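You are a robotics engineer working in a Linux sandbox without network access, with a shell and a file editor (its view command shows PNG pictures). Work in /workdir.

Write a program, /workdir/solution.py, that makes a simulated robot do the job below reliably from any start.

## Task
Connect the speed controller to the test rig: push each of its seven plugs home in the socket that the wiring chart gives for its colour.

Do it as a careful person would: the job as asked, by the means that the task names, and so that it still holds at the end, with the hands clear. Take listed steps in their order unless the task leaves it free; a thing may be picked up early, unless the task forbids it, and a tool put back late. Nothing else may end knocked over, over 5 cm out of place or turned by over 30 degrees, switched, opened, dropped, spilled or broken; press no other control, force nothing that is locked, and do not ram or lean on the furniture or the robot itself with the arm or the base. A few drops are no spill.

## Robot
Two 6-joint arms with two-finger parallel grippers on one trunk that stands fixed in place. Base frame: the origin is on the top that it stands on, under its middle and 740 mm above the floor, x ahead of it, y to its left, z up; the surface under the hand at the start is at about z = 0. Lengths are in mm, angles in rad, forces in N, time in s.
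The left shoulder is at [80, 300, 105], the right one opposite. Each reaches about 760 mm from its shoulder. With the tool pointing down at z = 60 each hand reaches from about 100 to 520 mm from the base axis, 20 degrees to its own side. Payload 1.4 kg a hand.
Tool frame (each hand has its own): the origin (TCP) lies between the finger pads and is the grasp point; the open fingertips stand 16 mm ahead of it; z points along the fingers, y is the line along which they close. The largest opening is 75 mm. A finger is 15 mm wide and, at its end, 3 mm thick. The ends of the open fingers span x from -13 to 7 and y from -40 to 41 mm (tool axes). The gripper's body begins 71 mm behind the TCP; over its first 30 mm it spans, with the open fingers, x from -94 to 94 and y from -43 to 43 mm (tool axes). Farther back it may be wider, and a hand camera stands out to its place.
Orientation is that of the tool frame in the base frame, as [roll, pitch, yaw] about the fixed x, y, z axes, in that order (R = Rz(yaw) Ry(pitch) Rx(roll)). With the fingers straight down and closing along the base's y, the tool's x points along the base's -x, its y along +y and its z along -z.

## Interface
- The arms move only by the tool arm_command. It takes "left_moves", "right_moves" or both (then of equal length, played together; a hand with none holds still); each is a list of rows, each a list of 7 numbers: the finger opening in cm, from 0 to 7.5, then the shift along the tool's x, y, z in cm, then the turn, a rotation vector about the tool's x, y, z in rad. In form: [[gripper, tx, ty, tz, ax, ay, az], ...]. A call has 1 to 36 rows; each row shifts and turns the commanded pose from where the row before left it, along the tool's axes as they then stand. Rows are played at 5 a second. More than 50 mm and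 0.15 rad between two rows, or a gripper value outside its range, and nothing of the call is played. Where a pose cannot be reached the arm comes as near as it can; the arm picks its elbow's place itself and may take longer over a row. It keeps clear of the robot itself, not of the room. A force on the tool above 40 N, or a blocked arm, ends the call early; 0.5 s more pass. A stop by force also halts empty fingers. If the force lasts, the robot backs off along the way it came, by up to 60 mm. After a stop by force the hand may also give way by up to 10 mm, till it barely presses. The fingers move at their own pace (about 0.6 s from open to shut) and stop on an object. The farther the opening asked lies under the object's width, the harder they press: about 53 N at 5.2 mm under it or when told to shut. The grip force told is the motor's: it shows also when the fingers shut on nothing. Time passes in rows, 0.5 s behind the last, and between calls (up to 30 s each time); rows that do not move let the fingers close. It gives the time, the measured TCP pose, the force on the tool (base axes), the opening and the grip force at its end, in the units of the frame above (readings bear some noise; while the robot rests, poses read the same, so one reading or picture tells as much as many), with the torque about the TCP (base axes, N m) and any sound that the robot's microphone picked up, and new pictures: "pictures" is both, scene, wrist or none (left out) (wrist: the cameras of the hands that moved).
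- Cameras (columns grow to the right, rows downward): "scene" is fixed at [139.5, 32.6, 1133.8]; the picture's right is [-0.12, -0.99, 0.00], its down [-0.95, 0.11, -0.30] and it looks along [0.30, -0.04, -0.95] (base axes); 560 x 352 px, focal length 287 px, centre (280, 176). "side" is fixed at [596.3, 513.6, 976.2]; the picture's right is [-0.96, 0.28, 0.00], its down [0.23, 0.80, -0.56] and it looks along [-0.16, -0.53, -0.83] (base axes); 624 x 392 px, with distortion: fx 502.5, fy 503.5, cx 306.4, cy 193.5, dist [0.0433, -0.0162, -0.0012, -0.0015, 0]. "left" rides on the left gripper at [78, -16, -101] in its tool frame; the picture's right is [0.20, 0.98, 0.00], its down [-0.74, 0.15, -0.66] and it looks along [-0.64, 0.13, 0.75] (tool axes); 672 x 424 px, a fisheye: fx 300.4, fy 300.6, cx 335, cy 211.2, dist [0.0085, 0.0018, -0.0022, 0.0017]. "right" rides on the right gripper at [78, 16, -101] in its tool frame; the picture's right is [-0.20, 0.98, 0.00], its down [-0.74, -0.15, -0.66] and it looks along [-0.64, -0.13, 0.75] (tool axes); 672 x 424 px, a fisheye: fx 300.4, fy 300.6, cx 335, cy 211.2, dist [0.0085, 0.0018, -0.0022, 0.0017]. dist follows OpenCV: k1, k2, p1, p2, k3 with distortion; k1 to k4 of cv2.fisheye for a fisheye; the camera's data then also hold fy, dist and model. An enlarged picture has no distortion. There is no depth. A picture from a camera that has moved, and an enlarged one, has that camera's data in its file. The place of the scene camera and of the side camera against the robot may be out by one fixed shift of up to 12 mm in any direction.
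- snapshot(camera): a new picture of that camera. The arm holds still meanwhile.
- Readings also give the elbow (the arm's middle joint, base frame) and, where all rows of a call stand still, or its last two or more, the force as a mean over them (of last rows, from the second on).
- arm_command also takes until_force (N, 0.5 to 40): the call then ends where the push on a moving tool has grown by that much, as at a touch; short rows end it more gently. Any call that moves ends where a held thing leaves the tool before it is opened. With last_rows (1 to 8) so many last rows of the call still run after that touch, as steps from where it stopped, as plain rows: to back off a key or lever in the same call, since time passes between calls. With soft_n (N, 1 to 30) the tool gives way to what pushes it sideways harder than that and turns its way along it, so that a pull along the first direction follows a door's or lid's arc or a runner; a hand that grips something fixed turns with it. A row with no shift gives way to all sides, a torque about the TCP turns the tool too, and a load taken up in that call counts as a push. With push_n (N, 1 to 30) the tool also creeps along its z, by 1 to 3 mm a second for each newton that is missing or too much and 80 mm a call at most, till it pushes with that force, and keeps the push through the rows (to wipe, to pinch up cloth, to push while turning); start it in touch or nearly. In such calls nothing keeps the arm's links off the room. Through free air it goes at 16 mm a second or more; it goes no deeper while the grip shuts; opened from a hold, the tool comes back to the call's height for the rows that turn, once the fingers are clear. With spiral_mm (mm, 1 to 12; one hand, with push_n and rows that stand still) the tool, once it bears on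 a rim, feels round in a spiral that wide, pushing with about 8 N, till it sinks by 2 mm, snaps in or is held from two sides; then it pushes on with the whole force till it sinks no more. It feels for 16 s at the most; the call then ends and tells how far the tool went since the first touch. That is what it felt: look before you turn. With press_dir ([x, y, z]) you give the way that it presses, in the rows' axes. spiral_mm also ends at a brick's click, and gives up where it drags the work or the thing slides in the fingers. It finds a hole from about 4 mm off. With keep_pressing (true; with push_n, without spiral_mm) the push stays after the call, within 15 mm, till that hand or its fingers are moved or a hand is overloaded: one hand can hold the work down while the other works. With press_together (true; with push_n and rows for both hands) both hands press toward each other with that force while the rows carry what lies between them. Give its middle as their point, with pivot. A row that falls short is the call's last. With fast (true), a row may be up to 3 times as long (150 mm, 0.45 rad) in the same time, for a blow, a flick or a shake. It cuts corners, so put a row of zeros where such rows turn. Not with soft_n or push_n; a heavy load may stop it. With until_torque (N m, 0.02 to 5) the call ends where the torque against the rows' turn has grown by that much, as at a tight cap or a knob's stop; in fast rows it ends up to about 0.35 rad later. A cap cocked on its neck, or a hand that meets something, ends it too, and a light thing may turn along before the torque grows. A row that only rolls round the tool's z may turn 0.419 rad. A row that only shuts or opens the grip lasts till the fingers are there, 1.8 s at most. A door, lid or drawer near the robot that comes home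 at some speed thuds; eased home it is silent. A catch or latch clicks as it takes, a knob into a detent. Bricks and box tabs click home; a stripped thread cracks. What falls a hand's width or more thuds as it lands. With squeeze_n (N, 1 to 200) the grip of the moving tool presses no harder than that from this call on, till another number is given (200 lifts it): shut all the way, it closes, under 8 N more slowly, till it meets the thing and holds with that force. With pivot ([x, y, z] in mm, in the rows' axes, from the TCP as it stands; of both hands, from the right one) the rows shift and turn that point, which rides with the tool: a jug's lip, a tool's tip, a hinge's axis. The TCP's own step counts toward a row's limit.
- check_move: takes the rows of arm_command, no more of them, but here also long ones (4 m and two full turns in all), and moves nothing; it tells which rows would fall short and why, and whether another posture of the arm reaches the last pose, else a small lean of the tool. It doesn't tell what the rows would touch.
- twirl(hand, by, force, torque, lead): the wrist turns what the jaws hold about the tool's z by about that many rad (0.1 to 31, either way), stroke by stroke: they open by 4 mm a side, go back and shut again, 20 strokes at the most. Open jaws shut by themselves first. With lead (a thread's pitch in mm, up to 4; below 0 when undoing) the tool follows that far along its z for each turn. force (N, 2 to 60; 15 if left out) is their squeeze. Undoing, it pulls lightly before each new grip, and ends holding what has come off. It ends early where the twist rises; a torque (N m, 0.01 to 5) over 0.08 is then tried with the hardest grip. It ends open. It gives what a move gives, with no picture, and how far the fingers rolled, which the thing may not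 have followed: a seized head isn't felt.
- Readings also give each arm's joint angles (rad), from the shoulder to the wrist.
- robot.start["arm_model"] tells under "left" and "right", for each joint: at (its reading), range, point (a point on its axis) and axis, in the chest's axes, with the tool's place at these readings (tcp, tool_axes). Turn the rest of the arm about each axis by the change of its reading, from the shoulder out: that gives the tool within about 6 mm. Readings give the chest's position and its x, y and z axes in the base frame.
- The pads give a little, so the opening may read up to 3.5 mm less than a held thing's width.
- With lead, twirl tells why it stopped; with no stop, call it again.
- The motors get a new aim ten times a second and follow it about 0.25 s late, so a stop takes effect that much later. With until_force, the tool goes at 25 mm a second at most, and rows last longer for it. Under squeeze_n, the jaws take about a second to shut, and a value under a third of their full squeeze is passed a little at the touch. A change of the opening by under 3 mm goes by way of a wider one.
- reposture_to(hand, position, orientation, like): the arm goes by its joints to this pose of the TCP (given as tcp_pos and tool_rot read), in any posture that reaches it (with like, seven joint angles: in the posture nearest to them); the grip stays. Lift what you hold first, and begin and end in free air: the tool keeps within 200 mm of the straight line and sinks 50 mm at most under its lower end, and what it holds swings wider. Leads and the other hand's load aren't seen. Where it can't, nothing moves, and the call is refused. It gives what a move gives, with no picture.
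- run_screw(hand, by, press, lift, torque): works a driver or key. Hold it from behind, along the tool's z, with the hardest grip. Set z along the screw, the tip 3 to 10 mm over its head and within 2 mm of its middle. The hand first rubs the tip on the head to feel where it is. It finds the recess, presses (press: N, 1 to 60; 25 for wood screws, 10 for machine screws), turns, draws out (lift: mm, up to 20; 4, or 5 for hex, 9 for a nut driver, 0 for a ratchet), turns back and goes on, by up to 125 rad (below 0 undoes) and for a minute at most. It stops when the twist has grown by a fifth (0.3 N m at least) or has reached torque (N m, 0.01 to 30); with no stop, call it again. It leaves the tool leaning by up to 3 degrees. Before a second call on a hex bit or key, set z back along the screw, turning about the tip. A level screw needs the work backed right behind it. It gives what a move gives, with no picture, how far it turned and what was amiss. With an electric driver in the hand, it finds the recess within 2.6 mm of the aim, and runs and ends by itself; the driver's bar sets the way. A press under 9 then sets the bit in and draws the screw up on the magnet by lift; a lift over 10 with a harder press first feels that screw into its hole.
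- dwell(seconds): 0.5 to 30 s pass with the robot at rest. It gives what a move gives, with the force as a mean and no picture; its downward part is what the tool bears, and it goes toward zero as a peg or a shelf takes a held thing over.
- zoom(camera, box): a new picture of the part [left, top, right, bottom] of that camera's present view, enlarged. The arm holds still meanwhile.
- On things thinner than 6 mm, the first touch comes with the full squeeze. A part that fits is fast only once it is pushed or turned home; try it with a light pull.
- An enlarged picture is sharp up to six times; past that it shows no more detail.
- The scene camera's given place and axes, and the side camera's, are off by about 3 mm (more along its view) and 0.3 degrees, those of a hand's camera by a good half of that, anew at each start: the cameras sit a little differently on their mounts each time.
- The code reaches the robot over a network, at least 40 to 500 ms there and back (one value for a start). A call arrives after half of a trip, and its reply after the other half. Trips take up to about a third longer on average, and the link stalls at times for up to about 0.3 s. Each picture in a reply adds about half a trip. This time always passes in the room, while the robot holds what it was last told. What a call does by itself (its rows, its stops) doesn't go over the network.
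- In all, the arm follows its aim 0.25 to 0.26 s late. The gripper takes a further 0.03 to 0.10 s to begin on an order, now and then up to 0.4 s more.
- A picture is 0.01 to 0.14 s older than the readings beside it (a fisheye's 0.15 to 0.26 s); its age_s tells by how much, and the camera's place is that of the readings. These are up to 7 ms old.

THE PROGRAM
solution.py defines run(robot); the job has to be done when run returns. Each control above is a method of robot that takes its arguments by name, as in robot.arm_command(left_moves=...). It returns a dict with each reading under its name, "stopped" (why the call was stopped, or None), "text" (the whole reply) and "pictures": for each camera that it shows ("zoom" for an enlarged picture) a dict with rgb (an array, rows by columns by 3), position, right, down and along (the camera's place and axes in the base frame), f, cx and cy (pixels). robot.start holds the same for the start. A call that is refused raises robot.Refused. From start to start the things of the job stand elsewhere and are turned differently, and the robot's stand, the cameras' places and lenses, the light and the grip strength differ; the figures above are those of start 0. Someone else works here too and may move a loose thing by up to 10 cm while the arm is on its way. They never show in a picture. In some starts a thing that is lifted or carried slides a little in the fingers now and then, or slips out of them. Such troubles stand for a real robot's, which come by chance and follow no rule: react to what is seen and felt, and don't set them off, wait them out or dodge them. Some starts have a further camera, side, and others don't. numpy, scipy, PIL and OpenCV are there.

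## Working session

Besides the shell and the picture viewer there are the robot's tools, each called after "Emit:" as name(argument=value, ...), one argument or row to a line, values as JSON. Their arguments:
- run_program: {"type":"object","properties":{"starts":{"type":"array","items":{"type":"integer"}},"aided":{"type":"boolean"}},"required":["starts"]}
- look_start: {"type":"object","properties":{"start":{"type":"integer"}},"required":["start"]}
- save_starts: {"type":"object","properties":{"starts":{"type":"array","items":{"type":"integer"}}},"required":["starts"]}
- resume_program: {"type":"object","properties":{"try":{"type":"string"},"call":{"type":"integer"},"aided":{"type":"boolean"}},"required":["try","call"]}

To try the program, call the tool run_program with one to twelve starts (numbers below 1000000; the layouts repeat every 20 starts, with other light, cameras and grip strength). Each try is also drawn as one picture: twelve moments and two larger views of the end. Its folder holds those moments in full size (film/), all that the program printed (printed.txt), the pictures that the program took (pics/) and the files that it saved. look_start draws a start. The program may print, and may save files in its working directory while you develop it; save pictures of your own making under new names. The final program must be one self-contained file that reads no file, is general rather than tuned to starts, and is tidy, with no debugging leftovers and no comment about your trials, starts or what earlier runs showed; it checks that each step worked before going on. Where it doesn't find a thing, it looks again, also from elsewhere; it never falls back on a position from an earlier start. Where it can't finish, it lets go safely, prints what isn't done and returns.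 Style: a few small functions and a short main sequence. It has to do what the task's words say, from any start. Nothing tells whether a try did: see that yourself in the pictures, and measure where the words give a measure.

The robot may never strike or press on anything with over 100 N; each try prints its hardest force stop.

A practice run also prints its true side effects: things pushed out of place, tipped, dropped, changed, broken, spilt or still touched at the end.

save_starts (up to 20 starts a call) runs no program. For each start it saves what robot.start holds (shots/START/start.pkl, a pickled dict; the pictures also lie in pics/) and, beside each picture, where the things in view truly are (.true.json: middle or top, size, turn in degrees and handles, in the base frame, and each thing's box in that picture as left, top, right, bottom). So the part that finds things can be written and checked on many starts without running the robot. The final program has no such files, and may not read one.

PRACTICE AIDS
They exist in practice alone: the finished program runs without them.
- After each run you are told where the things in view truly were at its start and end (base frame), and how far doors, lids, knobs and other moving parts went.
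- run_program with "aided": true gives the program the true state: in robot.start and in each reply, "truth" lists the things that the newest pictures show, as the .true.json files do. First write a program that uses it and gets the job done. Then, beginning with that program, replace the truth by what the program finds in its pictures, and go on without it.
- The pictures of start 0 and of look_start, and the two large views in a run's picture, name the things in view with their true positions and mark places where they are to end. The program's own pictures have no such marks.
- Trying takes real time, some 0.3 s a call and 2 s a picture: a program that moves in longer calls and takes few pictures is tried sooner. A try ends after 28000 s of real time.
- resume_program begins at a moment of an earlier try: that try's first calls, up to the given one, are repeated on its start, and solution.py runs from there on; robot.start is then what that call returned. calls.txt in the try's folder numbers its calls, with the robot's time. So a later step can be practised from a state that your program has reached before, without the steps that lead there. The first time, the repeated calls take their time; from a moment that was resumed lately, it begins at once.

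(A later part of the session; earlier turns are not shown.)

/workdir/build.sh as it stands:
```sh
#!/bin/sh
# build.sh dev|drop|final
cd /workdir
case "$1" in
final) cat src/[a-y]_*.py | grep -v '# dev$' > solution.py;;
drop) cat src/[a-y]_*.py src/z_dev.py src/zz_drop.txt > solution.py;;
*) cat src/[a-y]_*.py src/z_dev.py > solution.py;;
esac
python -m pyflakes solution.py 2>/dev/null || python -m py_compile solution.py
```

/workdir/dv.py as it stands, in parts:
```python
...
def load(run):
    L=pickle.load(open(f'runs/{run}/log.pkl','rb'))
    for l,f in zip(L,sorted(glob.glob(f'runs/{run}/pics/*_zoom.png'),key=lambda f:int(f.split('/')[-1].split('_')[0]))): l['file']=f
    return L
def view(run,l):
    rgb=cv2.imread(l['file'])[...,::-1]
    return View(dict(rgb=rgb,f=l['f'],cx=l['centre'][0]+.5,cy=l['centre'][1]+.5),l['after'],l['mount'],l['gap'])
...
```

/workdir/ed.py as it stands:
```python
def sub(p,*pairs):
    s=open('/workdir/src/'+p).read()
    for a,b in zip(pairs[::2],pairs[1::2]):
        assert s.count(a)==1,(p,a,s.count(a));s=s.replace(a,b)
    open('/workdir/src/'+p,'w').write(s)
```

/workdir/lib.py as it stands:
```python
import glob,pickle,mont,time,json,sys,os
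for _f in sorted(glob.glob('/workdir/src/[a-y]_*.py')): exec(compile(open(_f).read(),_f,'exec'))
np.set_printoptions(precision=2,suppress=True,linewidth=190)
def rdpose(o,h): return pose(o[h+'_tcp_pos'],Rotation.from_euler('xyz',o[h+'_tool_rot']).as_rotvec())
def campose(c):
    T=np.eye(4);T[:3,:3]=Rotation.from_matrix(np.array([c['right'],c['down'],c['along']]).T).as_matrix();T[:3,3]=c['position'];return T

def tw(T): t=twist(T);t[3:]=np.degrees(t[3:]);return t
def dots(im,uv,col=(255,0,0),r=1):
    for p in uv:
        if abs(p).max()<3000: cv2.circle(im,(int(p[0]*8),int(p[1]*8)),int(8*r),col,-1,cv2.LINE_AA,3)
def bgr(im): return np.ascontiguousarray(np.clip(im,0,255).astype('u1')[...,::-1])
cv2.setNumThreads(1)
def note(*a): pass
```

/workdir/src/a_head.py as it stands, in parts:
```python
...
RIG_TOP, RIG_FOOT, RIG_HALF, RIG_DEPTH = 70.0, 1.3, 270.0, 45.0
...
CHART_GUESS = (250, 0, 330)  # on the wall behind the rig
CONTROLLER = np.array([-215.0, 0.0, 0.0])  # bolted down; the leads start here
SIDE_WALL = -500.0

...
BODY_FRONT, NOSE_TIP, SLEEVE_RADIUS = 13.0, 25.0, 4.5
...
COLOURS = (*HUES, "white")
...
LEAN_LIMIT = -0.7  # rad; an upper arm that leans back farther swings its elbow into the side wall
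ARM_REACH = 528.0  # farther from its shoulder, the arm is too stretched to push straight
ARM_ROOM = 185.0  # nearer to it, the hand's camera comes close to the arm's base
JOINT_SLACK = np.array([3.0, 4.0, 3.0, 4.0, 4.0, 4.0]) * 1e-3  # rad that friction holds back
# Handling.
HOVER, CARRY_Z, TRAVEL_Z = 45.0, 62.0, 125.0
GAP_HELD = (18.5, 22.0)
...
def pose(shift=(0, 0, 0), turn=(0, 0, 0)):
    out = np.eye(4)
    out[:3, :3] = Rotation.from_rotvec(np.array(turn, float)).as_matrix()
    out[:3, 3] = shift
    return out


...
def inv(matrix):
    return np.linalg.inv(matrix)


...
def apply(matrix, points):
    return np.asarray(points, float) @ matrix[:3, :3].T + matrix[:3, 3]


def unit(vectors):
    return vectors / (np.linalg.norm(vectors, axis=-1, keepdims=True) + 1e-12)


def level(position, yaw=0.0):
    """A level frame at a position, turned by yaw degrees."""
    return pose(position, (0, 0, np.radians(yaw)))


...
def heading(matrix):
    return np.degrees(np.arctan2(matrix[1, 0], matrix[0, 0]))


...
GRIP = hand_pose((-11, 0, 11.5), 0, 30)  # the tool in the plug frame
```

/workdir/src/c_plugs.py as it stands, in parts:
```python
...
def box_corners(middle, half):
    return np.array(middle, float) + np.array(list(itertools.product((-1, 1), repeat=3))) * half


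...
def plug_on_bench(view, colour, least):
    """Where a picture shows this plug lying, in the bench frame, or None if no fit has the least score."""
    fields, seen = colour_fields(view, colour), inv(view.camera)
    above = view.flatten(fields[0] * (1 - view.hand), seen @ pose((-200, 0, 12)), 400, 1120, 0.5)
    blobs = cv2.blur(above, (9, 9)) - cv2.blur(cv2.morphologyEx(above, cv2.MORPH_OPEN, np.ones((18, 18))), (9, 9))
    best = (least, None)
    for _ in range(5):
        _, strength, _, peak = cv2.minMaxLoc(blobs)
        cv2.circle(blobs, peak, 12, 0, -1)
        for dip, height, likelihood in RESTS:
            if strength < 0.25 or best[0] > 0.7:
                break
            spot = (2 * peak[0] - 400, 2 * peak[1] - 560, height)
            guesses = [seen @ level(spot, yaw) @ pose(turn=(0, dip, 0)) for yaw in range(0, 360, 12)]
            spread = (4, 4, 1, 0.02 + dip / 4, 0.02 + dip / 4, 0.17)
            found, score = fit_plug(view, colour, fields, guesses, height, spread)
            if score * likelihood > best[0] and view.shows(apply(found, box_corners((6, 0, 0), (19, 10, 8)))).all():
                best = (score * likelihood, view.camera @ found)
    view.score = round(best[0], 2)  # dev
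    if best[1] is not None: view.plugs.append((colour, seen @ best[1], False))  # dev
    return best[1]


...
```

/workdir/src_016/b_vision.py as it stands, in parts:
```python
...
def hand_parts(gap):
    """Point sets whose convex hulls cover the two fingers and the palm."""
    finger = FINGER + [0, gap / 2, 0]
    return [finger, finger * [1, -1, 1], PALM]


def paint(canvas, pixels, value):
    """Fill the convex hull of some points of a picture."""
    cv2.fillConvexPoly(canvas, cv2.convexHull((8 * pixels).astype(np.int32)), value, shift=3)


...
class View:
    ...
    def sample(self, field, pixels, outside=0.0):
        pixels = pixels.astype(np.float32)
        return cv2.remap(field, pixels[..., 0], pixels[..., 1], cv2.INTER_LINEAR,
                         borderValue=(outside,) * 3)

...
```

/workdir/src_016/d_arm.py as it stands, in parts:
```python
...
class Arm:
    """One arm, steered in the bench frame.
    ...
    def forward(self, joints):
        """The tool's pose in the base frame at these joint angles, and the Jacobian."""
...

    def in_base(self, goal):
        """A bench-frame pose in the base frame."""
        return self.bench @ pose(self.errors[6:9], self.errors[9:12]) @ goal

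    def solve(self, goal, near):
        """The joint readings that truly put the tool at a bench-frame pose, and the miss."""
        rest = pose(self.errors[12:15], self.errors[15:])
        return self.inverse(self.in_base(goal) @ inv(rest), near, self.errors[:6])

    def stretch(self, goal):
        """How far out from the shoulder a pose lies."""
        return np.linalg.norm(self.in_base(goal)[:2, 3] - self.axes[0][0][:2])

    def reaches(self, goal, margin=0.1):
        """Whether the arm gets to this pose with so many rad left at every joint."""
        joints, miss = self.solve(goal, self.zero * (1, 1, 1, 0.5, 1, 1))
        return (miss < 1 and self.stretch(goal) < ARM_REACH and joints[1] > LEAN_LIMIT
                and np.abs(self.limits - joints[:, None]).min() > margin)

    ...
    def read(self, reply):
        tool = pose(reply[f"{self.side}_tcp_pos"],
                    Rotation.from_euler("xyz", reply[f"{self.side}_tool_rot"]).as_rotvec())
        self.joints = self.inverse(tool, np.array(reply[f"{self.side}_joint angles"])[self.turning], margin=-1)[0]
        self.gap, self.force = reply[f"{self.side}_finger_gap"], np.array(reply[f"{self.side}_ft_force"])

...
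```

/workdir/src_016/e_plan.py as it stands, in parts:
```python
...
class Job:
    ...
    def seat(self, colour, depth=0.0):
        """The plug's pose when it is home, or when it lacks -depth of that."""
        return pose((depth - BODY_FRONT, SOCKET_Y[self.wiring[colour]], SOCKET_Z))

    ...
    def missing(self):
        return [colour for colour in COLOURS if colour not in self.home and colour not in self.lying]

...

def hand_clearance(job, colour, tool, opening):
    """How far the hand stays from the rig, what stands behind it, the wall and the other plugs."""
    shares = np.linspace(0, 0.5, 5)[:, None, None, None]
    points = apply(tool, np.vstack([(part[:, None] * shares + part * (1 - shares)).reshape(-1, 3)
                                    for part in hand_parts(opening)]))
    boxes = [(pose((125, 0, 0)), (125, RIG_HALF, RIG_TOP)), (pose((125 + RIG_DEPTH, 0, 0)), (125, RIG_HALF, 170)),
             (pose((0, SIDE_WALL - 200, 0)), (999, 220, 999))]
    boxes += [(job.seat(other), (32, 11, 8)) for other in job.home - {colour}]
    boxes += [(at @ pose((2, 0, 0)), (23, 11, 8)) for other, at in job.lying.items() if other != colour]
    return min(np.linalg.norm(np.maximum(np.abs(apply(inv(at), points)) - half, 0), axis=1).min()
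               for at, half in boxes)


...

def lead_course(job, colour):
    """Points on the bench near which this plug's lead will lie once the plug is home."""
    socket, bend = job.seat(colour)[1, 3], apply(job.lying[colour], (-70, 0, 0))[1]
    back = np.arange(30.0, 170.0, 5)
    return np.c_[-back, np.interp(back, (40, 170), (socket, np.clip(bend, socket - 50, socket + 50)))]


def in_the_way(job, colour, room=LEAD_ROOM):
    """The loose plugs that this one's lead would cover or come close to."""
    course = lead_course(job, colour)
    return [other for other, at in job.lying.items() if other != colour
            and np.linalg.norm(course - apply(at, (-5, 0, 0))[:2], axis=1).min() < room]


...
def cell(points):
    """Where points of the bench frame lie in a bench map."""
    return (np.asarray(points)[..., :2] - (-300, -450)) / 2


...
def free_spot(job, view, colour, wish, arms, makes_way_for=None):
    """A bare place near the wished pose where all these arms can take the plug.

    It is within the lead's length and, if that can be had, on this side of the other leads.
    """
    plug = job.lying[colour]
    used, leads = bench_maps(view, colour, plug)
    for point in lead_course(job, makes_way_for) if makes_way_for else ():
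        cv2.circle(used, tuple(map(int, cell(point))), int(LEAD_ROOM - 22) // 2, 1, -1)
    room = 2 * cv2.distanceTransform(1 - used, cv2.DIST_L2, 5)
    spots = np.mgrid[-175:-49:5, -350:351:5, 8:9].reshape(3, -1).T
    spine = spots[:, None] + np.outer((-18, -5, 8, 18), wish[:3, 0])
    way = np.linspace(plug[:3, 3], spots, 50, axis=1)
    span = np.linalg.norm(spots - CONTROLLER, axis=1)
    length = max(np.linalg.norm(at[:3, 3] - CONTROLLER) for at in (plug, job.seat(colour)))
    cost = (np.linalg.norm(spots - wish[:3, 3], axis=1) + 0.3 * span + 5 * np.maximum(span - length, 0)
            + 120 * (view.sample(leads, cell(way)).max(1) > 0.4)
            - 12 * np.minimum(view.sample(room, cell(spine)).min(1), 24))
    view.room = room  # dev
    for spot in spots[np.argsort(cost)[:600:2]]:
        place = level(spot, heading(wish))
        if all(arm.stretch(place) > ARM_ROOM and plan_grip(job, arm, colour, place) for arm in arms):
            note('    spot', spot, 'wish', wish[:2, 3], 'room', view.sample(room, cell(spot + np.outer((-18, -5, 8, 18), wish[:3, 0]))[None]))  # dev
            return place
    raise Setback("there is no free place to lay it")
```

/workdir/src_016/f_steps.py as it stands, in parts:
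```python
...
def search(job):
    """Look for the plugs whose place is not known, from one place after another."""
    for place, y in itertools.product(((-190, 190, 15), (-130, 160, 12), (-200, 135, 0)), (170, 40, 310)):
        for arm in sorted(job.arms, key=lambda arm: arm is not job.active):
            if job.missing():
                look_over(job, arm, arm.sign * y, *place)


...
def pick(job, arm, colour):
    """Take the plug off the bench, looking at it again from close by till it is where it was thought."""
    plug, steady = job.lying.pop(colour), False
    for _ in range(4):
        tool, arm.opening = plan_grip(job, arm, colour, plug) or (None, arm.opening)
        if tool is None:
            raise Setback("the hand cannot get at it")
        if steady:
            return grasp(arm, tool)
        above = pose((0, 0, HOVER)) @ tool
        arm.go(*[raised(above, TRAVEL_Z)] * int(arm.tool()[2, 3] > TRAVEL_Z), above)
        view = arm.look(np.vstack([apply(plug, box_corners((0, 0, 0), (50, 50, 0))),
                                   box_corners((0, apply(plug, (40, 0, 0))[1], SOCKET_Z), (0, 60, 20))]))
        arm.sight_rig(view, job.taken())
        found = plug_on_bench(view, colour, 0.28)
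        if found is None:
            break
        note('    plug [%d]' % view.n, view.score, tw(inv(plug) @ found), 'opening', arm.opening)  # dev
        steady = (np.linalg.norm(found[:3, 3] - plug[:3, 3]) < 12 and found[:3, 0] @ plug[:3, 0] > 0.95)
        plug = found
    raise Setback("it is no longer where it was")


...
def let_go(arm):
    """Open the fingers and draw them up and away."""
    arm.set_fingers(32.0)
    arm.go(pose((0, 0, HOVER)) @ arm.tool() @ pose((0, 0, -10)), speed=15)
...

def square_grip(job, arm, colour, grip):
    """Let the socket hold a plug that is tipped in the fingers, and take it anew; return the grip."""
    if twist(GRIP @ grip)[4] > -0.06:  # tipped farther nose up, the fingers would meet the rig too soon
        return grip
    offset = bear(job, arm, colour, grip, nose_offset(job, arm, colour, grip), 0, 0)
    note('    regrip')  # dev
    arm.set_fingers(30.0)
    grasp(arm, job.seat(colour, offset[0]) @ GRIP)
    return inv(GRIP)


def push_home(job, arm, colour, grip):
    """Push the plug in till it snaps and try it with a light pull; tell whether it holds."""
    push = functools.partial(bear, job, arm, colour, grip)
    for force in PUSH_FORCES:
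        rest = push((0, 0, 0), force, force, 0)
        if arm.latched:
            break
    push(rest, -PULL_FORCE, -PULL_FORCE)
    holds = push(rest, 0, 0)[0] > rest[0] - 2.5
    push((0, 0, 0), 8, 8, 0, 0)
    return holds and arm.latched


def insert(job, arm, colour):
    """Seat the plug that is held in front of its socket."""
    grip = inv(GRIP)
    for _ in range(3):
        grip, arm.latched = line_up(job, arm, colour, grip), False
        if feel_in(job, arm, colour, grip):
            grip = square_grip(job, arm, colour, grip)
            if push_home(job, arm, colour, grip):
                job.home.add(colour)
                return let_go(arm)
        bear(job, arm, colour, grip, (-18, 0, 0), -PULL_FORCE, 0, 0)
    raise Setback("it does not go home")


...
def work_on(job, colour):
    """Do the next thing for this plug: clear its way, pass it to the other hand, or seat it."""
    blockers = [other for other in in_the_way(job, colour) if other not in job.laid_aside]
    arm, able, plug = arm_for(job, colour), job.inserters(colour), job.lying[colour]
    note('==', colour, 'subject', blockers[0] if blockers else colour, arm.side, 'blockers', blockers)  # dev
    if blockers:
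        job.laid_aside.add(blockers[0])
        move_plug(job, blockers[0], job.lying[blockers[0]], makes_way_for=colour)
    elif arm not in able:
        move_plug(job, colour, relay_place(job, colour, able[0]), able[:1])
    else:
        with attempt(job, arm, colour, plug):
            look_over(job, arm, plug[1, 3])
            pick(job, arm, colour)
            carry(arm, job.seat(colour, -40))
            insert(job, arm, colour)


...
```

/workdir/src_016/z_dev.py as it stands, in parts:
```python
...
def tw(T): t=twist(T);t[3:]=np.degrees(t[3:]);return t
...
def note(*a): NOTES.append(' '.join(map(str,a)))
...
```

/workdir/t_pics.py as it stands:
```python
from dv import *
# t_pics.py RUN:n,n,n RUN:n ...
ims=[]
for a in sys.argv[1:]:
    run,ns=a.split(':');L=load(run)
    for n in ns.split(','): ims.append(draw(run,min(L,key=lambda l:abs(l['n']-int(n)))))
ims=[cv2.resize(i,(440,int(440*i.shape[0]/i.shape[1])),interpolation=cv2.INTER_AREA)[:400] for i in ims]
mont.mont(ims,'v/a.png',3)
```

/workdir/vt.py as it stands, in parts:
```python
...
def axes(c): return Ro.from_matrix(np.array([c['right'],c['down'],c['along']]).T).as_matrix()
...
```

View /workdir/v/a.png

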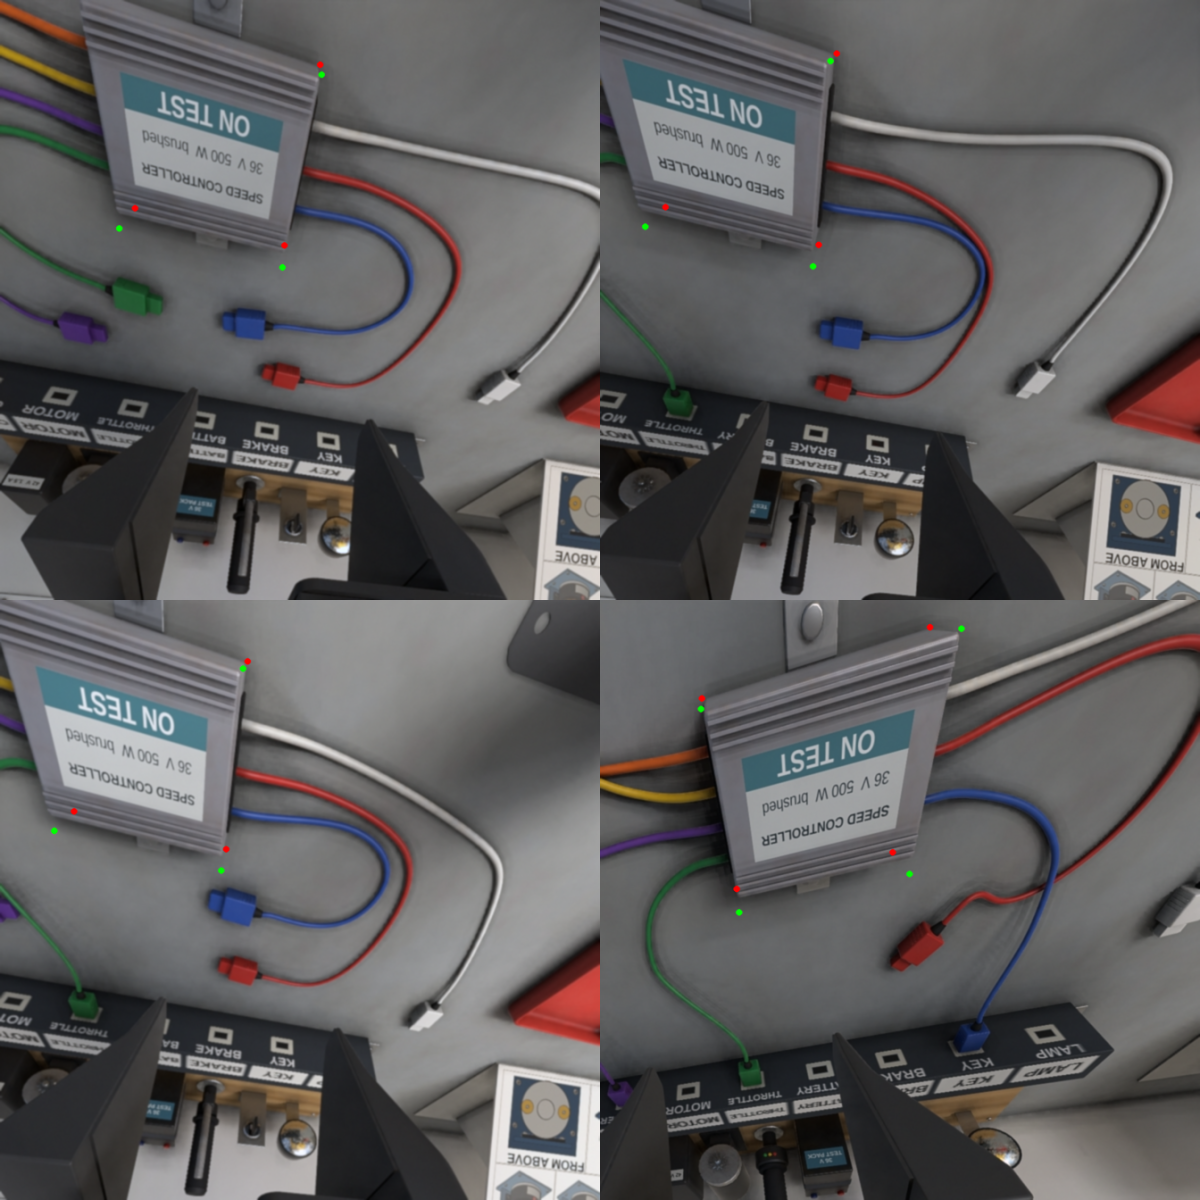

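```bash
cd /workdir && python - <<'EOF'
from ed import sub
sub('a_head.py','''CONTROLLER = np.array([-215.0, 0.0, 0.0])  # bolted down; the leads start here
''','''CONTROLLER, CONTROLLER_HALF = (-225.0, 0.0, 17.0), (42.0, 55.0, 17.0)  # bolted down; the leads start here
''','''HOVER, CARRY_Z''','''TAIL = 19.0  # the sleeve and the stiff first stretch of the lead
HOVER, CARRY_Z''')
sub('c_plugs.py','''    best = (least, None)
    for _ in range(5):''','''    paint(blobs, (box_corners(CONTROLLER, CONTROLLER_HALF)[:, :2] + (400, 560)) / 2, 0.0)
    best = (least, None)
    for _ in range(5):''')
sub('d_arm.py','''    def in_base(self, goal):
        """A bench-frame pose in the base frame."""
        return self.bench @ pose(self.errors[6:9], self.errors[9:12]) @ goal
''','''    def bench_now(self):
        """The bench frame in the base frame, with all that has been learnt."""
        return self.bench @ pose(self.errors[6:9], self.errors[9:12])
''','self.in_base(goal) @ inv(rest)','self.bench_now() @ goal @ inv(rest)',
'''    def stretch(self, goal):
        """How far out from the shoulder a pose lies."""
        return np.linalg.norm(self.in_base(goal)[:2, 3] - self.axes[0][0][:2])
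''','''    def stretch(self, points):
        """How far out from the shoulder these points of the bench frame lie."""
        return np.linalg.norm((apply(self.bench_now(), points) - self.axes[0][0])[..., :2], axis=-1)
''','self.stretch(goal) < ARM_REACH','self.stretch(goal[:3, 3]) < ARM_REACH')
s=open('src/e_plan.py').read()
a=s.index('def hand_clearance(');b=s.index('def lead_course(')
s=s[:a]+'''def obstacles(job, colour, seated, tail=TAIL):
    """Boxes round the rig, what stands behind it, the controller, the wall and the other plugs."""
    return ([(pose((125, 0, 0)), (125, RIG_HALF, RIG_TOP)), (pose((125 + RIG_DEPTH, 0, 0)), (125, RIG_HALF, 170)),
             (pose(CONTROLLER), CONTROLLER_HALF), (pose((0, SIDE_WALL - 200, 0)), (999, 220, 999))]
            + [(job.seat(other), (BODY_FRONT + tail, 11, 8)) for other in COLOURS if other in seated]
            + [(at @ pose((2, 0, 0)), (23, 11, 8)) for other, at in job.lying.items() if other != colour])


def hand_clearance(tool, opening, boxes):
    shares = np.linspace(0, 0.5, 5)[:, None, None, None]
    points = apply(tool, np.vstack([(part[:, None] * shares + part * (1 - shares)).reshape(-1, 3)
                                    for part in hand_parts(opening)]))
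    return min(np.linalg.norm(np.maximum(np.abs(apply(inv(at), points)) - half, 0), axis=1).min()
               for at, half in boxes)


def clear_grip(arm, plug, boxes, margin=3.0):
    """The tool's pose and opening for taking a plug from behind, leaning aside if need be, or None."""
    upright = level(plug[:3, 3], heading(plug))
    for lean, opening in itertools.product(np.radians((0, 10, -10, 20, -20)), (36, 29)):
        tool = upright @ pose((0, 0, opening / 2 * np.sin(abs(lean))), (lean, -0.6 * plug[2, 0], 0)) @ GRIP
        if (hand_clearance(tool, opening, boxes) > margin and arm.reaches(tool)
                and arm.reaches(pose((0, 0, HOVER)) @ tool, 0.05)):
            return tool, opening
    return None


def plan_grip(job, arm, colour, plug):
    """A grip that keeps clear of everything, else one that may brush the leads of seated plugs."""
    return (clear_grip(arm, plug, obstacles(job, colour, job.home))
            or clear_grip(arm, plug, obstacles(job, colour, job.home, tail=0), margin=1.5))


'''+s[b:]
open('src/e_plan.py','w').write(s)
sub('e_plan.py','''            + 120 * (view.sample(leads, cell(way)).max(1) > 0.4)
''','''            + 120 * (view.sample(leads, cell(way)).max(1) > 0.4)
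            + 8 * sum(np.maximum(ARM_ROOM - arm.stretch(spots), 0) for arm in arms)
''','''    for spot in spots[np.argsort(cost)[:600:2]]:
''','''    boxes = obstacles(job, colour, {*job.home, makes_way_for})
    for spot in spots[np.argsort(cost)[:600:2]]:
''','all(arm.stretch(place) > ARM_ROOM and plan_grip(job, arm, colour, place) for arm in arms)','all(clear_grip(arm, place, boxes) for arm in arms)')
s=open('src/f_steps.py').read()
a=s.index('def square_grip(');b=s.index('def push_home(')
s=s[:a]+s[b:]
open('src/f_steps.py','w').write(s)
sub('f_steps.py','''        steady = (np.linalg.norm(found[:3, 3] - plug[:3, 3]) < 12 and found[:3, 0] @ plug[:3, 0] > 0.95)
''','''        steady = np.linalg.norm(found[:3, 3] - plug[:3, 3]) < 12 and unit(found[:2, 0]) @ unit(plug[:2, 0]) > 0.95
''','''def insert(job, arm, colour):
    """Seat the plug that is held in front of its socket."""
''','''def insert(job, arm, colour):
    """Seat the plug that is held in front of its socket.  One that sticks is left there, to be taken anew."""
''','''            grip = square_grip(job, arm, colour, grip)
            if push_home(job, arm, colour, grip):
                job.home.add(colour)
                return let_go(arm)
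''','''            if push_home(job, arm, colour, grip):
                job.home.add(colour)
            return let_go(arm)
''','it does not go home','it does not go in',
'''    blockers = [other for other in in_the_way(job, colour) if other not in job.laid_aside]
''','''    blockers = [other for other in in_the_way(job, colour) if (other, colour) not in job.laid_aside]
''','job.laid_aside.add(blockers[0])','job.laid_aside.add((blockers[0], colour))',
'''            insert(job, arm, colour)


def check_socket''','''            insert(job, arm, colour)
        if colour in job.missing():
            check_socket(job, colour)
            search(job)


def check_socket''')
EOF
sed -i 's/if w\[0\]==.!!.: return/if w[0]=="!!": return/' t_spot.py
python t_spot.py red 016;python t_spot.py yellow 016
```

```text
016_start52 red [-109.  123.] old [-110.0, 60.0] new [-110.   60.]
016_start53 red [-99. 138.] old [-55.0, 85.0] new [-55.  85.]
016_start54 red [-78. 132.] old [-60.0, 80.0] new [-60.  80.]
016_start55 red [-108.  149.] old [-70.0, 80.0] new [-70.  80.]
016_start56 red [-91. 135.] old [-85.0, 55.0] new [-85.  55.]
016_start57 red [-34. 134.] old [-50.0, 85.0] new [-50.  85.]
016_start58 red [-35. 120.] old [-55.0, 80.0] new [-55.  80.]
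016_start59 red [-76. 138.] old [-50.0, 90.0] new [-50.  90.]
016_start59 red [-48.  91.] old [-120.0, 90.0] new [-120.  -80.]
016_start62 red [-80. 120.] old [-85.0, 85.0] new [-85.  85.]
016_start65 red [-95. 137.] old [-75.0, 85.0] new [-75.  85.]
016_start66 red [-38. 111.] old [-60.0, 80.0] new [-60.  80.]
016_start66 red [-57.  78.] old [-120.0, 90.0] new [-120.  -85.]
016_start69 red [-34. 121.] old [-55.0, 85.0] new [-55.  85.]
016_start52 yellow [ -60. -222.] old [-50.0, -180.0] new [ -50. -180.]
016_start53 yellow [ -71. -243.] old [-175.0, -255.0] new [-175. -255.]
016_start55 yellow [ -79. -247.] old [-165.0, -240.0] new [-165. -240.]
016_start56 yellow [-109. -239.] old [-120.0, -175.0] new [-175. -265.]
016_start57 yellow [ -72. -219.] old [-150.0, -240.0] new [-150. -240.]
016_start58 yellow [ -49. -211.] old [-125.0, -250.0] new [-130. -250.]
016_start59 yellow [ -62. -251.] old [-130.0, -280.0] new [-130. -280.]
016_start62 yellow [ -66. -250.] old [-120.0, -265.0] new [-120. -265.]
016_start65 yellow [ -70. -247.] old [-50.0, -195.0] new [-160. -260.]
016_start66 yellow [ -86. -230.] old [-175.0, -225.0] new [-175. -225.]
016_start69 yellow [ -65. -198.] old [-150.0, -245.0] new [-155. -245.]
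```

```bash
cd /workdir && sed -i 's/^ARM_REACH = 528.0/ARM_REACH = 535.0/' src/a_head.py && cat > src/zz_stick.txt <<'EOF'

# ---- fault injection: some pushes are left out, so that the plug is left half in
STICK=dict(rng=None,n={})
_push_home=push_home
def push_home(job,arm,colour,grip):
    if STICK['rng'] is None: STICK['rng']=np.random.default_rng(int(arm.robot.start['pictures']['scene']['rgb'].sum())%100000)
    n=STICK['n'][colour]=STICK['n'].get(colour,0)+1
    if n==1 and STICK['rng'].random()<0.5 or n==2 and STICK['rng'].random()<0.4:
        note('!! STICK',colour,n);return False
    return _push_home(job,arm,colour,grip)
EOF
sed -i 's#^drop)#stick) cat src/[a-y]_*.py src/z_dev.py src/zz_stick.txt > solution.py;;\ndrop)#' build.sh && ./build.sh dev
```

```text
(no output)
```

Emit:
run_program(
  starts=[54,65],
)

```text
start 54: the program ran to its end; ended at 547 s after 257 calls; force stops 0; side effects: none; picture: runs/017_start54/film.png
truly, at the start (base frame, mm): green loom lead middle [319.0, -107.0, 4.0]; green loom plug middle [376.0, -40.0, 8.0], turned -6.0 degrees; purple loom lead middle [324.0, -140.0, 4.0]; purple loom plug middle [420.0, -97.0, 8.0], turned -2.0 degrees; yellow loom lead middle [264.0, -164.0, 4.0]; yellow loom plug middle [375.0, -228.0, 8.0], turned -89.0 degrees; orange loom lead middle [271.0, -188.0, 4.0]; orange loom plug middle [419.0, -274.0, 8.0], turned -94.0 degrees; blue loom lead middle [326.0, 137.0, 4.0]; blue loom plug middle [377.0, 52.0, 8.0], turned -174.0 degrees; red loom lead middle [317.0, 194.0, 4.0]; red loom plug middle [411.0, 146.0, 8.0], turned 178.0 degrees; white loom lead middle [262.0, 234.0, 4.0]; white loom plug middle [393.0, 324.0, 8.0], turned -97.0 degrees;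 scrap tray middle [335.0, 480.0, 13.0], turned -93.0 degrees; brass thumb nut middle [285.0, 662.0, 110.0], turned -90.0 degrees
truly, at the end (base frame, mm): green loom lead middle [360.0, -83.0, 14.0]; green loom plug middle [483.0, -55.0, 38.0], turned -90.0 degrees; purple loom lead middle [330.0, -156.0, 11.0]; purple loom plug middle [483.0, -205.0, 38.0], turned -89.0 degrees; yellow loom lead middle [334.0, -125.0, 15.0]; yellow loom plug middle [483.0, -130.0, 38.0], turned -90.0 degrees; orange loom lead middle [347.0, -14.0, 12.0]; orange loom plug middle [483.0, 95.0, 38.0], turned -90.0 degrees; blue loom lead middle [346.0, 158.0, 15.0]; blue loom plug middle [483.0, 170.0, 38.0], turned -90.0 degrees; red loom lead middle [350.0, 109.0, 10.0]; red loom plug middle [483.0, 20.0, 38.0], turned -90.0 degrees; white loom lead middle [314.0, 205.0, 10.0]; white loom plug middle [483.0, 245.0, 38.0], turned -90.0 degrees; scrap tray middle [335.0, 480.0, 13.0], turned -93.0 degrees; brass thumb nut middle [285.0, 662.0, 110.0], turned -90.0 degrees
All seven plugs are home.
elbow room 56 b(r)bpgryoow cpu 67 s, robot 546 s, calls 257, pictures 69

start 65: the program ran to its end; ended at 522 s after 320 calls; force stops 0; side effects: none; picture: runs/017_start65/film.png
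truly, at the start (base frame, mm): green loom lead middle [225.0, -83.0, 4.0]; green loom plug middle [257.0, 11.0, 8.0], turned -4.0 degrees; purple loom lead middle [212.0, -151.0, 4.0]; purple loom plug middle [297.0, -123.0, 8.0], turned 4.0 degrees; yellow loom lead middle [192.0, -160.0, 4.0]; yellow loom plug middle [325.0, -227.0, 8.0], turned -91.0 degrees; orange loom lead middle [161.0, -190.0, 4.0]; orange loom plug middle [296.0, -265.0, 8.0], turned -89.0 degrees; blue loom lead middle [209.0, 153.0, 4.0]; blue loom plug middle [247.0, 85.0, 8.0], turned 175.0 degrees; red loom lead middle [210.0, 197.0, 4.0]; red loom plug middle [293.0, 151.0, 8.0], turned 174.0 degrees; white loom lead middle [186.0, 231.0, 4.0]; white loom plug middle [332.0, 326.0, 8.0], turned -91.0 degrees; scrap tray middle [235.0, 480.0, 13.0], turned -93.0 degrees; motor leaflet middle [489.0, 700.0, 133.0], turned -90.0 degrees
truly, at the end (base frame, mm): green loom lead middle [257.0, -83.0, 14.0]; green loom plug middle [383.0, -55.0, 38.0], turned -89.0 degrees; purple loom lead middle [232.0, -150.0, 10.0]; purple loom plug middle [383.0, -205.0, 38.0], turned -90.0 degrees; yellow loom lead middle [243.0, -90.0, 25.0]; yellow loom plug middle [383.0, -130.0, 38.0], turned -91.0 degrees; orange loom lead middle [259.0, -20.0, 22.0]; orange loom plug middle [383.0, 95.0, 38.0], turned -89.0 degrees; blue loom lead middle [247.0, 159.0, 15.0]; blue loom plug middle [383.0, 170.0, 38.0], turned -90.0 degrees; red loom lead middle [252.0, 109.0, 11.0]; red loom plug middle [383.0, 20.0, 38.0], turned -91.0 degrees; white loom lead middle [214.0, 204.0, 10.0]; white loom plug middle [383.0, 245.0, 38.0], turned -90.0 degrees; scrap tray middle [235.0, 480.0, 13.0], turned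 -93.0 degrees; brass thumb nut middle [185.0, 662.0, 110.0], turned -90.0 degrees
yellow plug: the fingers did not close on the plug alone
yellow plug: the fingers did not close on the plug alone
yellow plug: the fingers did not close on the plug alone
yellow plug: the hand cannot get at it
All seven plugs are home.
elbow room 48 gb(r)brp(y)pyyywoyy cpu 91 s, robot 522 s, calls 320, pictures 85
```

```bash
cd /workdir && awk '/== purple subject yellow/{f=1} f' runs/017_start65/notes.txt | grep -v "rig \[\|press\|see.*orange\|see.*white\|in hand\|tip" | cut -c1-190 | head -60; python dv.py 017_start65 4 330 120-330 >/dev/null; python - <<'EOF'
from dv import *
print([(l['n'],l['fn'][-1]) for l in load('017_start65') if l['n']>118 and l['side']=='right'])
EOF
```

```text
== purple subject yellow right blockers ['yellow']
    see [140] purple 0.87 [ -91.4 -148.7    7.8    0.    94.6]
    see [140] yellow 0.7 [ -70.1 -247.4    8.     0.1    1.1]
    spot [-150 -260    8] wish [ -70.7 -247.2] room [[22.1 21.7 19.9 19.3]]
    plug [142] 0.73 [-0.3  0.5  0.   0.   0.6 -2.4] opening 29
    closed 19.9 [-1.3 -0.  -0.4 -0.1 -0.1 -0.2]
    carried [-0.9 -0.2  0.1] gap 19.9
    see [150] purple 0.82 [ -91.3 -148.5    7.8   -0.    94.6]
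    see [150] yellow 0.62 [-149.2 -260.1    8.1    0.1    1.3]
== purple subject purple right blockers []
    see [152] purple 0.89 [ -91.6 -148.9    8.     0.1   95.1]
    see [152] yellow 0.75 [-149.  -261.7    8.1    0.     1.5]
    plug [154] 0.79 [ 0.9  0.8  0.   0.3  0.6 -0.5] opening 36
    closed 20.1 [-0.   0.7 -0.9 -0.1 -0.  -0.3]
    carried [-0.1  0.  -0.3] gap 20.1
  *[168] 284s  heard: snap
== yellow subject yellow right blockers []
    see [176] yellow 0.63 [-149.1 -260.1    8.1    0.1    1.8]
    plug [178] 0.59 [ 0.6 -0.4 -0.2  0.1  0.3 -1.2] opening 36
  *[178] 302s  right hand out of reach, approached as far as the arm can: row 2 (row 2: the arm would meet the robot's body; short by 7.0 mm and 0.0 rad)
  *[179] 302s  right hand out of reach, approached as far as the arm can: row 1 (row 1: the arm would meet the robot's body; short by 16.0 mm and 0.0 rad)
  *[180] 303s  right hand out of reach, approached as far as the arm can: row 1 (row 1: the arm would meet the robot's body; short by 16.0 mm and 0.0 rad)
  *[181] 304s  right hand out of reach, approached as far as the arm can: row 1 (row 1: the arm would meet the robot's body; short by 15.0 mm and 0.0 rad)
    closed 0.0 [-17.1   1.9 -27.9  -0.1  -0.4  -0.2]
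!! yellow the fingers did not close on the plug alone
    see [187] yellow 0.56 [-148.8 -260.4    8.     0.1    3.2]
== yellow subject yellow right blockers []
    see [189] yellow 0.59 [-148.8 -260.1    8.     0.1    2.8]
  *[189] 320s  right hand out of reach, approached as far as the arm can: row 6 (row 6: the arm would meet the robot's body; short by 9.0 mm and 0.0 rad)
    plug [191] 0.61 [ 0.2 -0.4 -0.2 -0.1  0.1 -3.1] opening 36
  *[191] 322s  right hand out of reach, approached as far as the arm can: row 1 (row 1: the arm would meet the robot's body; short by 7.0 mm and 0.017 rad)
  *[192] 323s  right hand out of reach, approached as far as the arm can: row 1 (row 1: the arm would meet the robot's body; short by 26.0 mm and 0.017 rad)
  *[193] 324s  right hand out of reach, approached as far as the arm can: row 1 (row 1: the arm would meet the robot's body; short by 26.0 mm and 0.017 rad)
  *[194] 324s  right hand out of reach, approached as far as the arm can: row 1 (row 1: the arm would meet the robot's body; short by 26.0 mm and 0.017 rad)
    closed 0.0 [-26.4  -0.4 -45.4  -1.5  -0.4  -2.6]
!! yellow the fingers did not close on the plug alone
    see [200] yellow 0.64 [-149.1 -260.6    8.1    0.1    1.6]
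== yellow subject yellow right blockers []
    see [202] yellow 0.65 [-149.3 -260.6    8.1    0.1    1.5]
    plug [204] 0.53 [ 1.   0.1 -0.1  0.1  0.2 -0.9] opening 36
  *[204] 342s  right hand out of reach, approached as far as the arm can: row 1 (row 1: the arm would meet the robot's body; short by 4.0 mm and 0.0 rad)
  *[205] 343s  right hand out of reach, approached as far as the arm can: row 1 (row 1: the arm would meet the robot's body; short by 19.0 mm and 0.0 rad)
  *[206] 344s  right hand out of reach, approached as far as the arm can: row 1 (row 1: the arm would meet the robot's body; short by 20.0 mm and 0.0 rad)
  *[207] 344s  right hand out of reach, approached as far as the arm can: row 1 (row 1: the arm would meet the robot's body; short by 19.0 mm and 0.0 rad)
    closed 0.1 [-20.1  -0.3 -35.6  -0.4  -0.2  -0. ]
!! yellow the fingers did not close on the plug alone
    see [213] yellow 0.55 [-148.8 -260.5    8.     0.1    3.5]
== white subject white left blockers []
    plug [218] 0.99 [ 0.9  0.4 -0.1 -0.3 -0.2 -0.1] opening 36
    closed 20.2 [ 0.7 -0.5 -0.5 -0.3  0.1 -0. ]
    carried [ 0.5 -0.2  0.6] gap 20.2
  *[232] 383s  heard: snap
== orange subject orange right blockers []
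    see [241] yellow 0.69 [-149.  -260.3    8.    -0.1   -3.2]
    plug [243] 0.75 [ 0.7 -1.1  0.1  0.2  0.6 -0.5] opening 36
    closed 19.8 [-0.4  0.5  0.  -0.1  0.  -0. ]
    carried [-0.3 -0.6  0.3] gap 19.8
  *[260] 434s  heard: snap
== yellow subject yellow right blockers []
    see [268] yellow 0.79 [-117.2 -191.6    8.1    0.   -95.1]
[(140, 'look_over'), (142, 'pick'), (150, 'look_over'), (152, 'look_over'), (154, 'pick'), (158, 'measure_grip'), (159, 'line_up'), (161, 'measure_grip'), (162, 'line_up'), (176, 'look_over'), (178, 'pick'), (187, 'look_over'), (189, 'look_over'), (191, 'pick'), (200, 'look_over'), (202, 'look_over'), (204, 'pick'), (213, 'look_over'), (241, 'look_over'), (243, 'pick'), (250, 'measure_grip'), (251, 'line_up'), (253, 'measure_grip'), (254, 'line_up'), (268, 'look_over'), (272, 'look_over'), (307, 'look_at_socket'), (309, 'look_at_socket'), (311, 'look_at_socket')]
```

```bash
cd /workdir && awk '/see \[268\]/{f=1} f' runs/017_start65/notes.txt | grep -v "rig \[\|see.*orange\|see.*white" | cut -c1-190 | head -40; python - <<'EOF'
from dv import *
class R: start=pickle.load(open('shots/5/start.pkl','rb'))
a=Arm(R,'right')
for run,ns in (('017_start65',(178,191,204)),('014_start45',(167,)),('015_start5',(162,))):
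  for l in load(run):
    if l['n'] in ns:
        T=a.forward(l['joints'])[0];B=l['after']@inv(l['mount']);print(run,l['n'],T[:3,3],l['joints'],'cam',(T@a.mount)[:3,3],tw(B@inv(GRIP)))
EOF
python t_pics.py 017_start65:176,178,241,268,272; ls runs/017_start65/film
```

```text
    see [268] yellow 0.79 [-117.2 -191.6    8.1    0.   -95.1]
!! yellow the hand cannot get at it
    see [272] yellow 0.78 [-117.2 -191.5    8.1    0.   -94.8]
== yellow subject yellow left blockers []
    see [275] yellow 0.64 [-118.5 -193.1   10.6    8.2  -87.7]
    plug [277] 0.61 [-0.1 -0.   0.7 -1.8 -1.3 -3.2] opening 36
    closed 19.7 [ 0.  -0.3 -0.4  0.1  0.1  0.3]
    carried [ 0.6  0.3 -0.2] gap 19.7
    in hand [285] 1.13/0.97 [-0.8  0.1 -1.8 -2.7] gap 19.7
    in hand [289] 1.20/0.93 [-1.6 -0.  -1.6 -2.1] gap 19.7
    tip [-14.   -1.    1.7] 4
    press [-11.   0.   0.] (1, 2, 2) tip [-9.2 -0.2  1.5] [-1.9 -0.6 -0.1]
    press [-11.    0.2  -1.1] (1, 2, 2) tip [-8.9  0.5  1.5] [-0.3 -1.  -0.5]
    press [-8.  -0.2 -2.1] (3, 4, 4) tip [-5.   1.9  0.3] [-2.7 -0.7  1.9]
  *[298] 490s  heard: snap
    press [0 0 0] (15.0, 15.0, 0) tip [1.3 0.9 0.1] [-2.2  5.1 -2.2]
    press [1.3 0.9 0.1] (-4.0, -4.0) tip [-2.4 -1.7  0.1] [ 4.  -1.7  0.6]
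    press [1.3 0.9 0.1] (0, 0) tip [1.4 1.2 0.4] [-1.8  1.2 -2.3]
    press [0 0 0] (8, 8, 0, 0) tip [1.1 0.6 0.6] [ 0.8 -1.9  1. ]
  check [307] purple 0.74/1.00 [-0.2  0.1  0. ]
  check [309] yellow 1.01/1.00 [-0.5  0.3  0. ]
  check [311] green 0.64/1.00 [-0.4 -0.2  0. ]
  check [314] red 0.88/1.00 [-0.5  0.4  0. ]
  check [316] orange 1.00/1.00 [-0.5  0.1  0. ]
  check [318] blue 0.82/0.96 [-0.4  0.2  0. ]
  check [320] white 1.03/1.00 [-0.3  0.2 -0. ]
017_start65 178 [ 232.71 -238.13   69.69] [ 0.48 -0.7   2.54  0.79  1.79  0.29] cam [ 112.89 -234.18  115.  ] [-147.75 -258.63   55.73    0.18   -0.66    1.93]
017_start65 191 [ 233.21 -239.03   78.69] [ 0.47 -0.71  2.51  0.82  1.78  0.26] cam [ 113.2  -236.82  123.61] [-147.59 -259.52   64.68    0.16   -0.79    2.75]
017_start65 204 [ 231.91 -239.13   69.69] [ 0.47 -0.7   2.54  0.79  1.79  0.29] cam [ 112.47 -233.99  115.89] [-148.68 -259.85   55.82    0.62   -0.26    1.14]
014_start45 167 [ 216.21 -246.11   70.03] [ 0.68 -0.65  2.52  0.92  2.03  0.48] cam [  97.22 -227.04  113.64] [-164.57 -269.47   56.96   -9.74   -0.28   -1.4 ]
015_start5 162 [ 218.4 -245.8   72.9] [ 0.68 -0.63  2.5   0.93  2.04  0.5 ] cam [  99.58 -224.21  115.82] [-162.35 -270.63   59.77   -9.86   -0.61   -2.92]
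00_0s.png
01_24s.png
02_51s.png
03_81s.png
04_105s.png
05_146s.png
06_185s.png
07_231s.png
08_292s.png
09_342s.png
10_423s.png
11_522s.png
```

View /workdir/v/a.png

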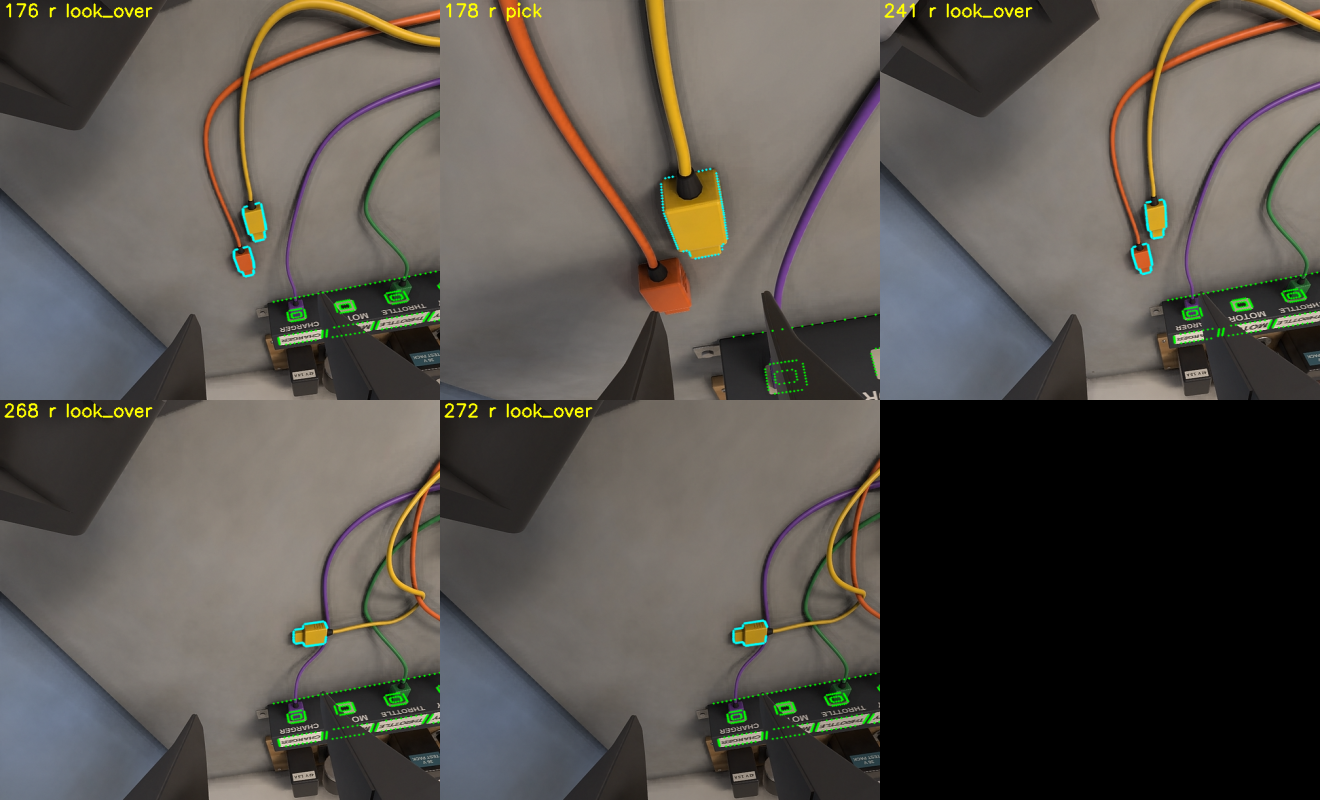

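```bash
cd /workdir && python - <<'EOF'
from ed import sub
sub('a_head.py','ARM_ROOM = 185.0','ARM_ROOM = 230.0')
sub('e_plan.py','''def clear_grip(arm, plug, boxes, margin=3.0):''','''def clear_grip(arm, plug, boxes, margin=3.0, retry=0):''',
'''    for lean, opening in itertools.product(np.radians((0, 10, -10, 20, -20)), (36, 29)):
''','''    leans = np.radians([*np.roll((0, 10, -10), -retry), 20, -20])
    for lean, opening in itertools.product(leans, (36, 29)):
''','''    return (clear_grip(arm, plug, obstacles(job, colour, job.home))
''','''    return (clear_grip(arm, plug, obstacles(job, colour, job.home), retry=job.setbacks[colour] // 2)
''')
EOF
python t_spot.py yellow 016 014_start45 014_start49 013_start25| grep "start[246][59]"; ./build.sh stick
```

```text
013_start25 yellow [ -70. -248.] old [-75.0, -340.0] new [-150. -175.]
014_start45 yellow [ -70. -248.] old [-175.0, -260.0] new [ -50. -190.]
016_start65 yellow [ -70. -247.] old [-50.0, -195.0] new [-155. -170.]
016_start69 yellow [ -65. -198.] old [-150.0, -245.0] new [-155. -245.]
```

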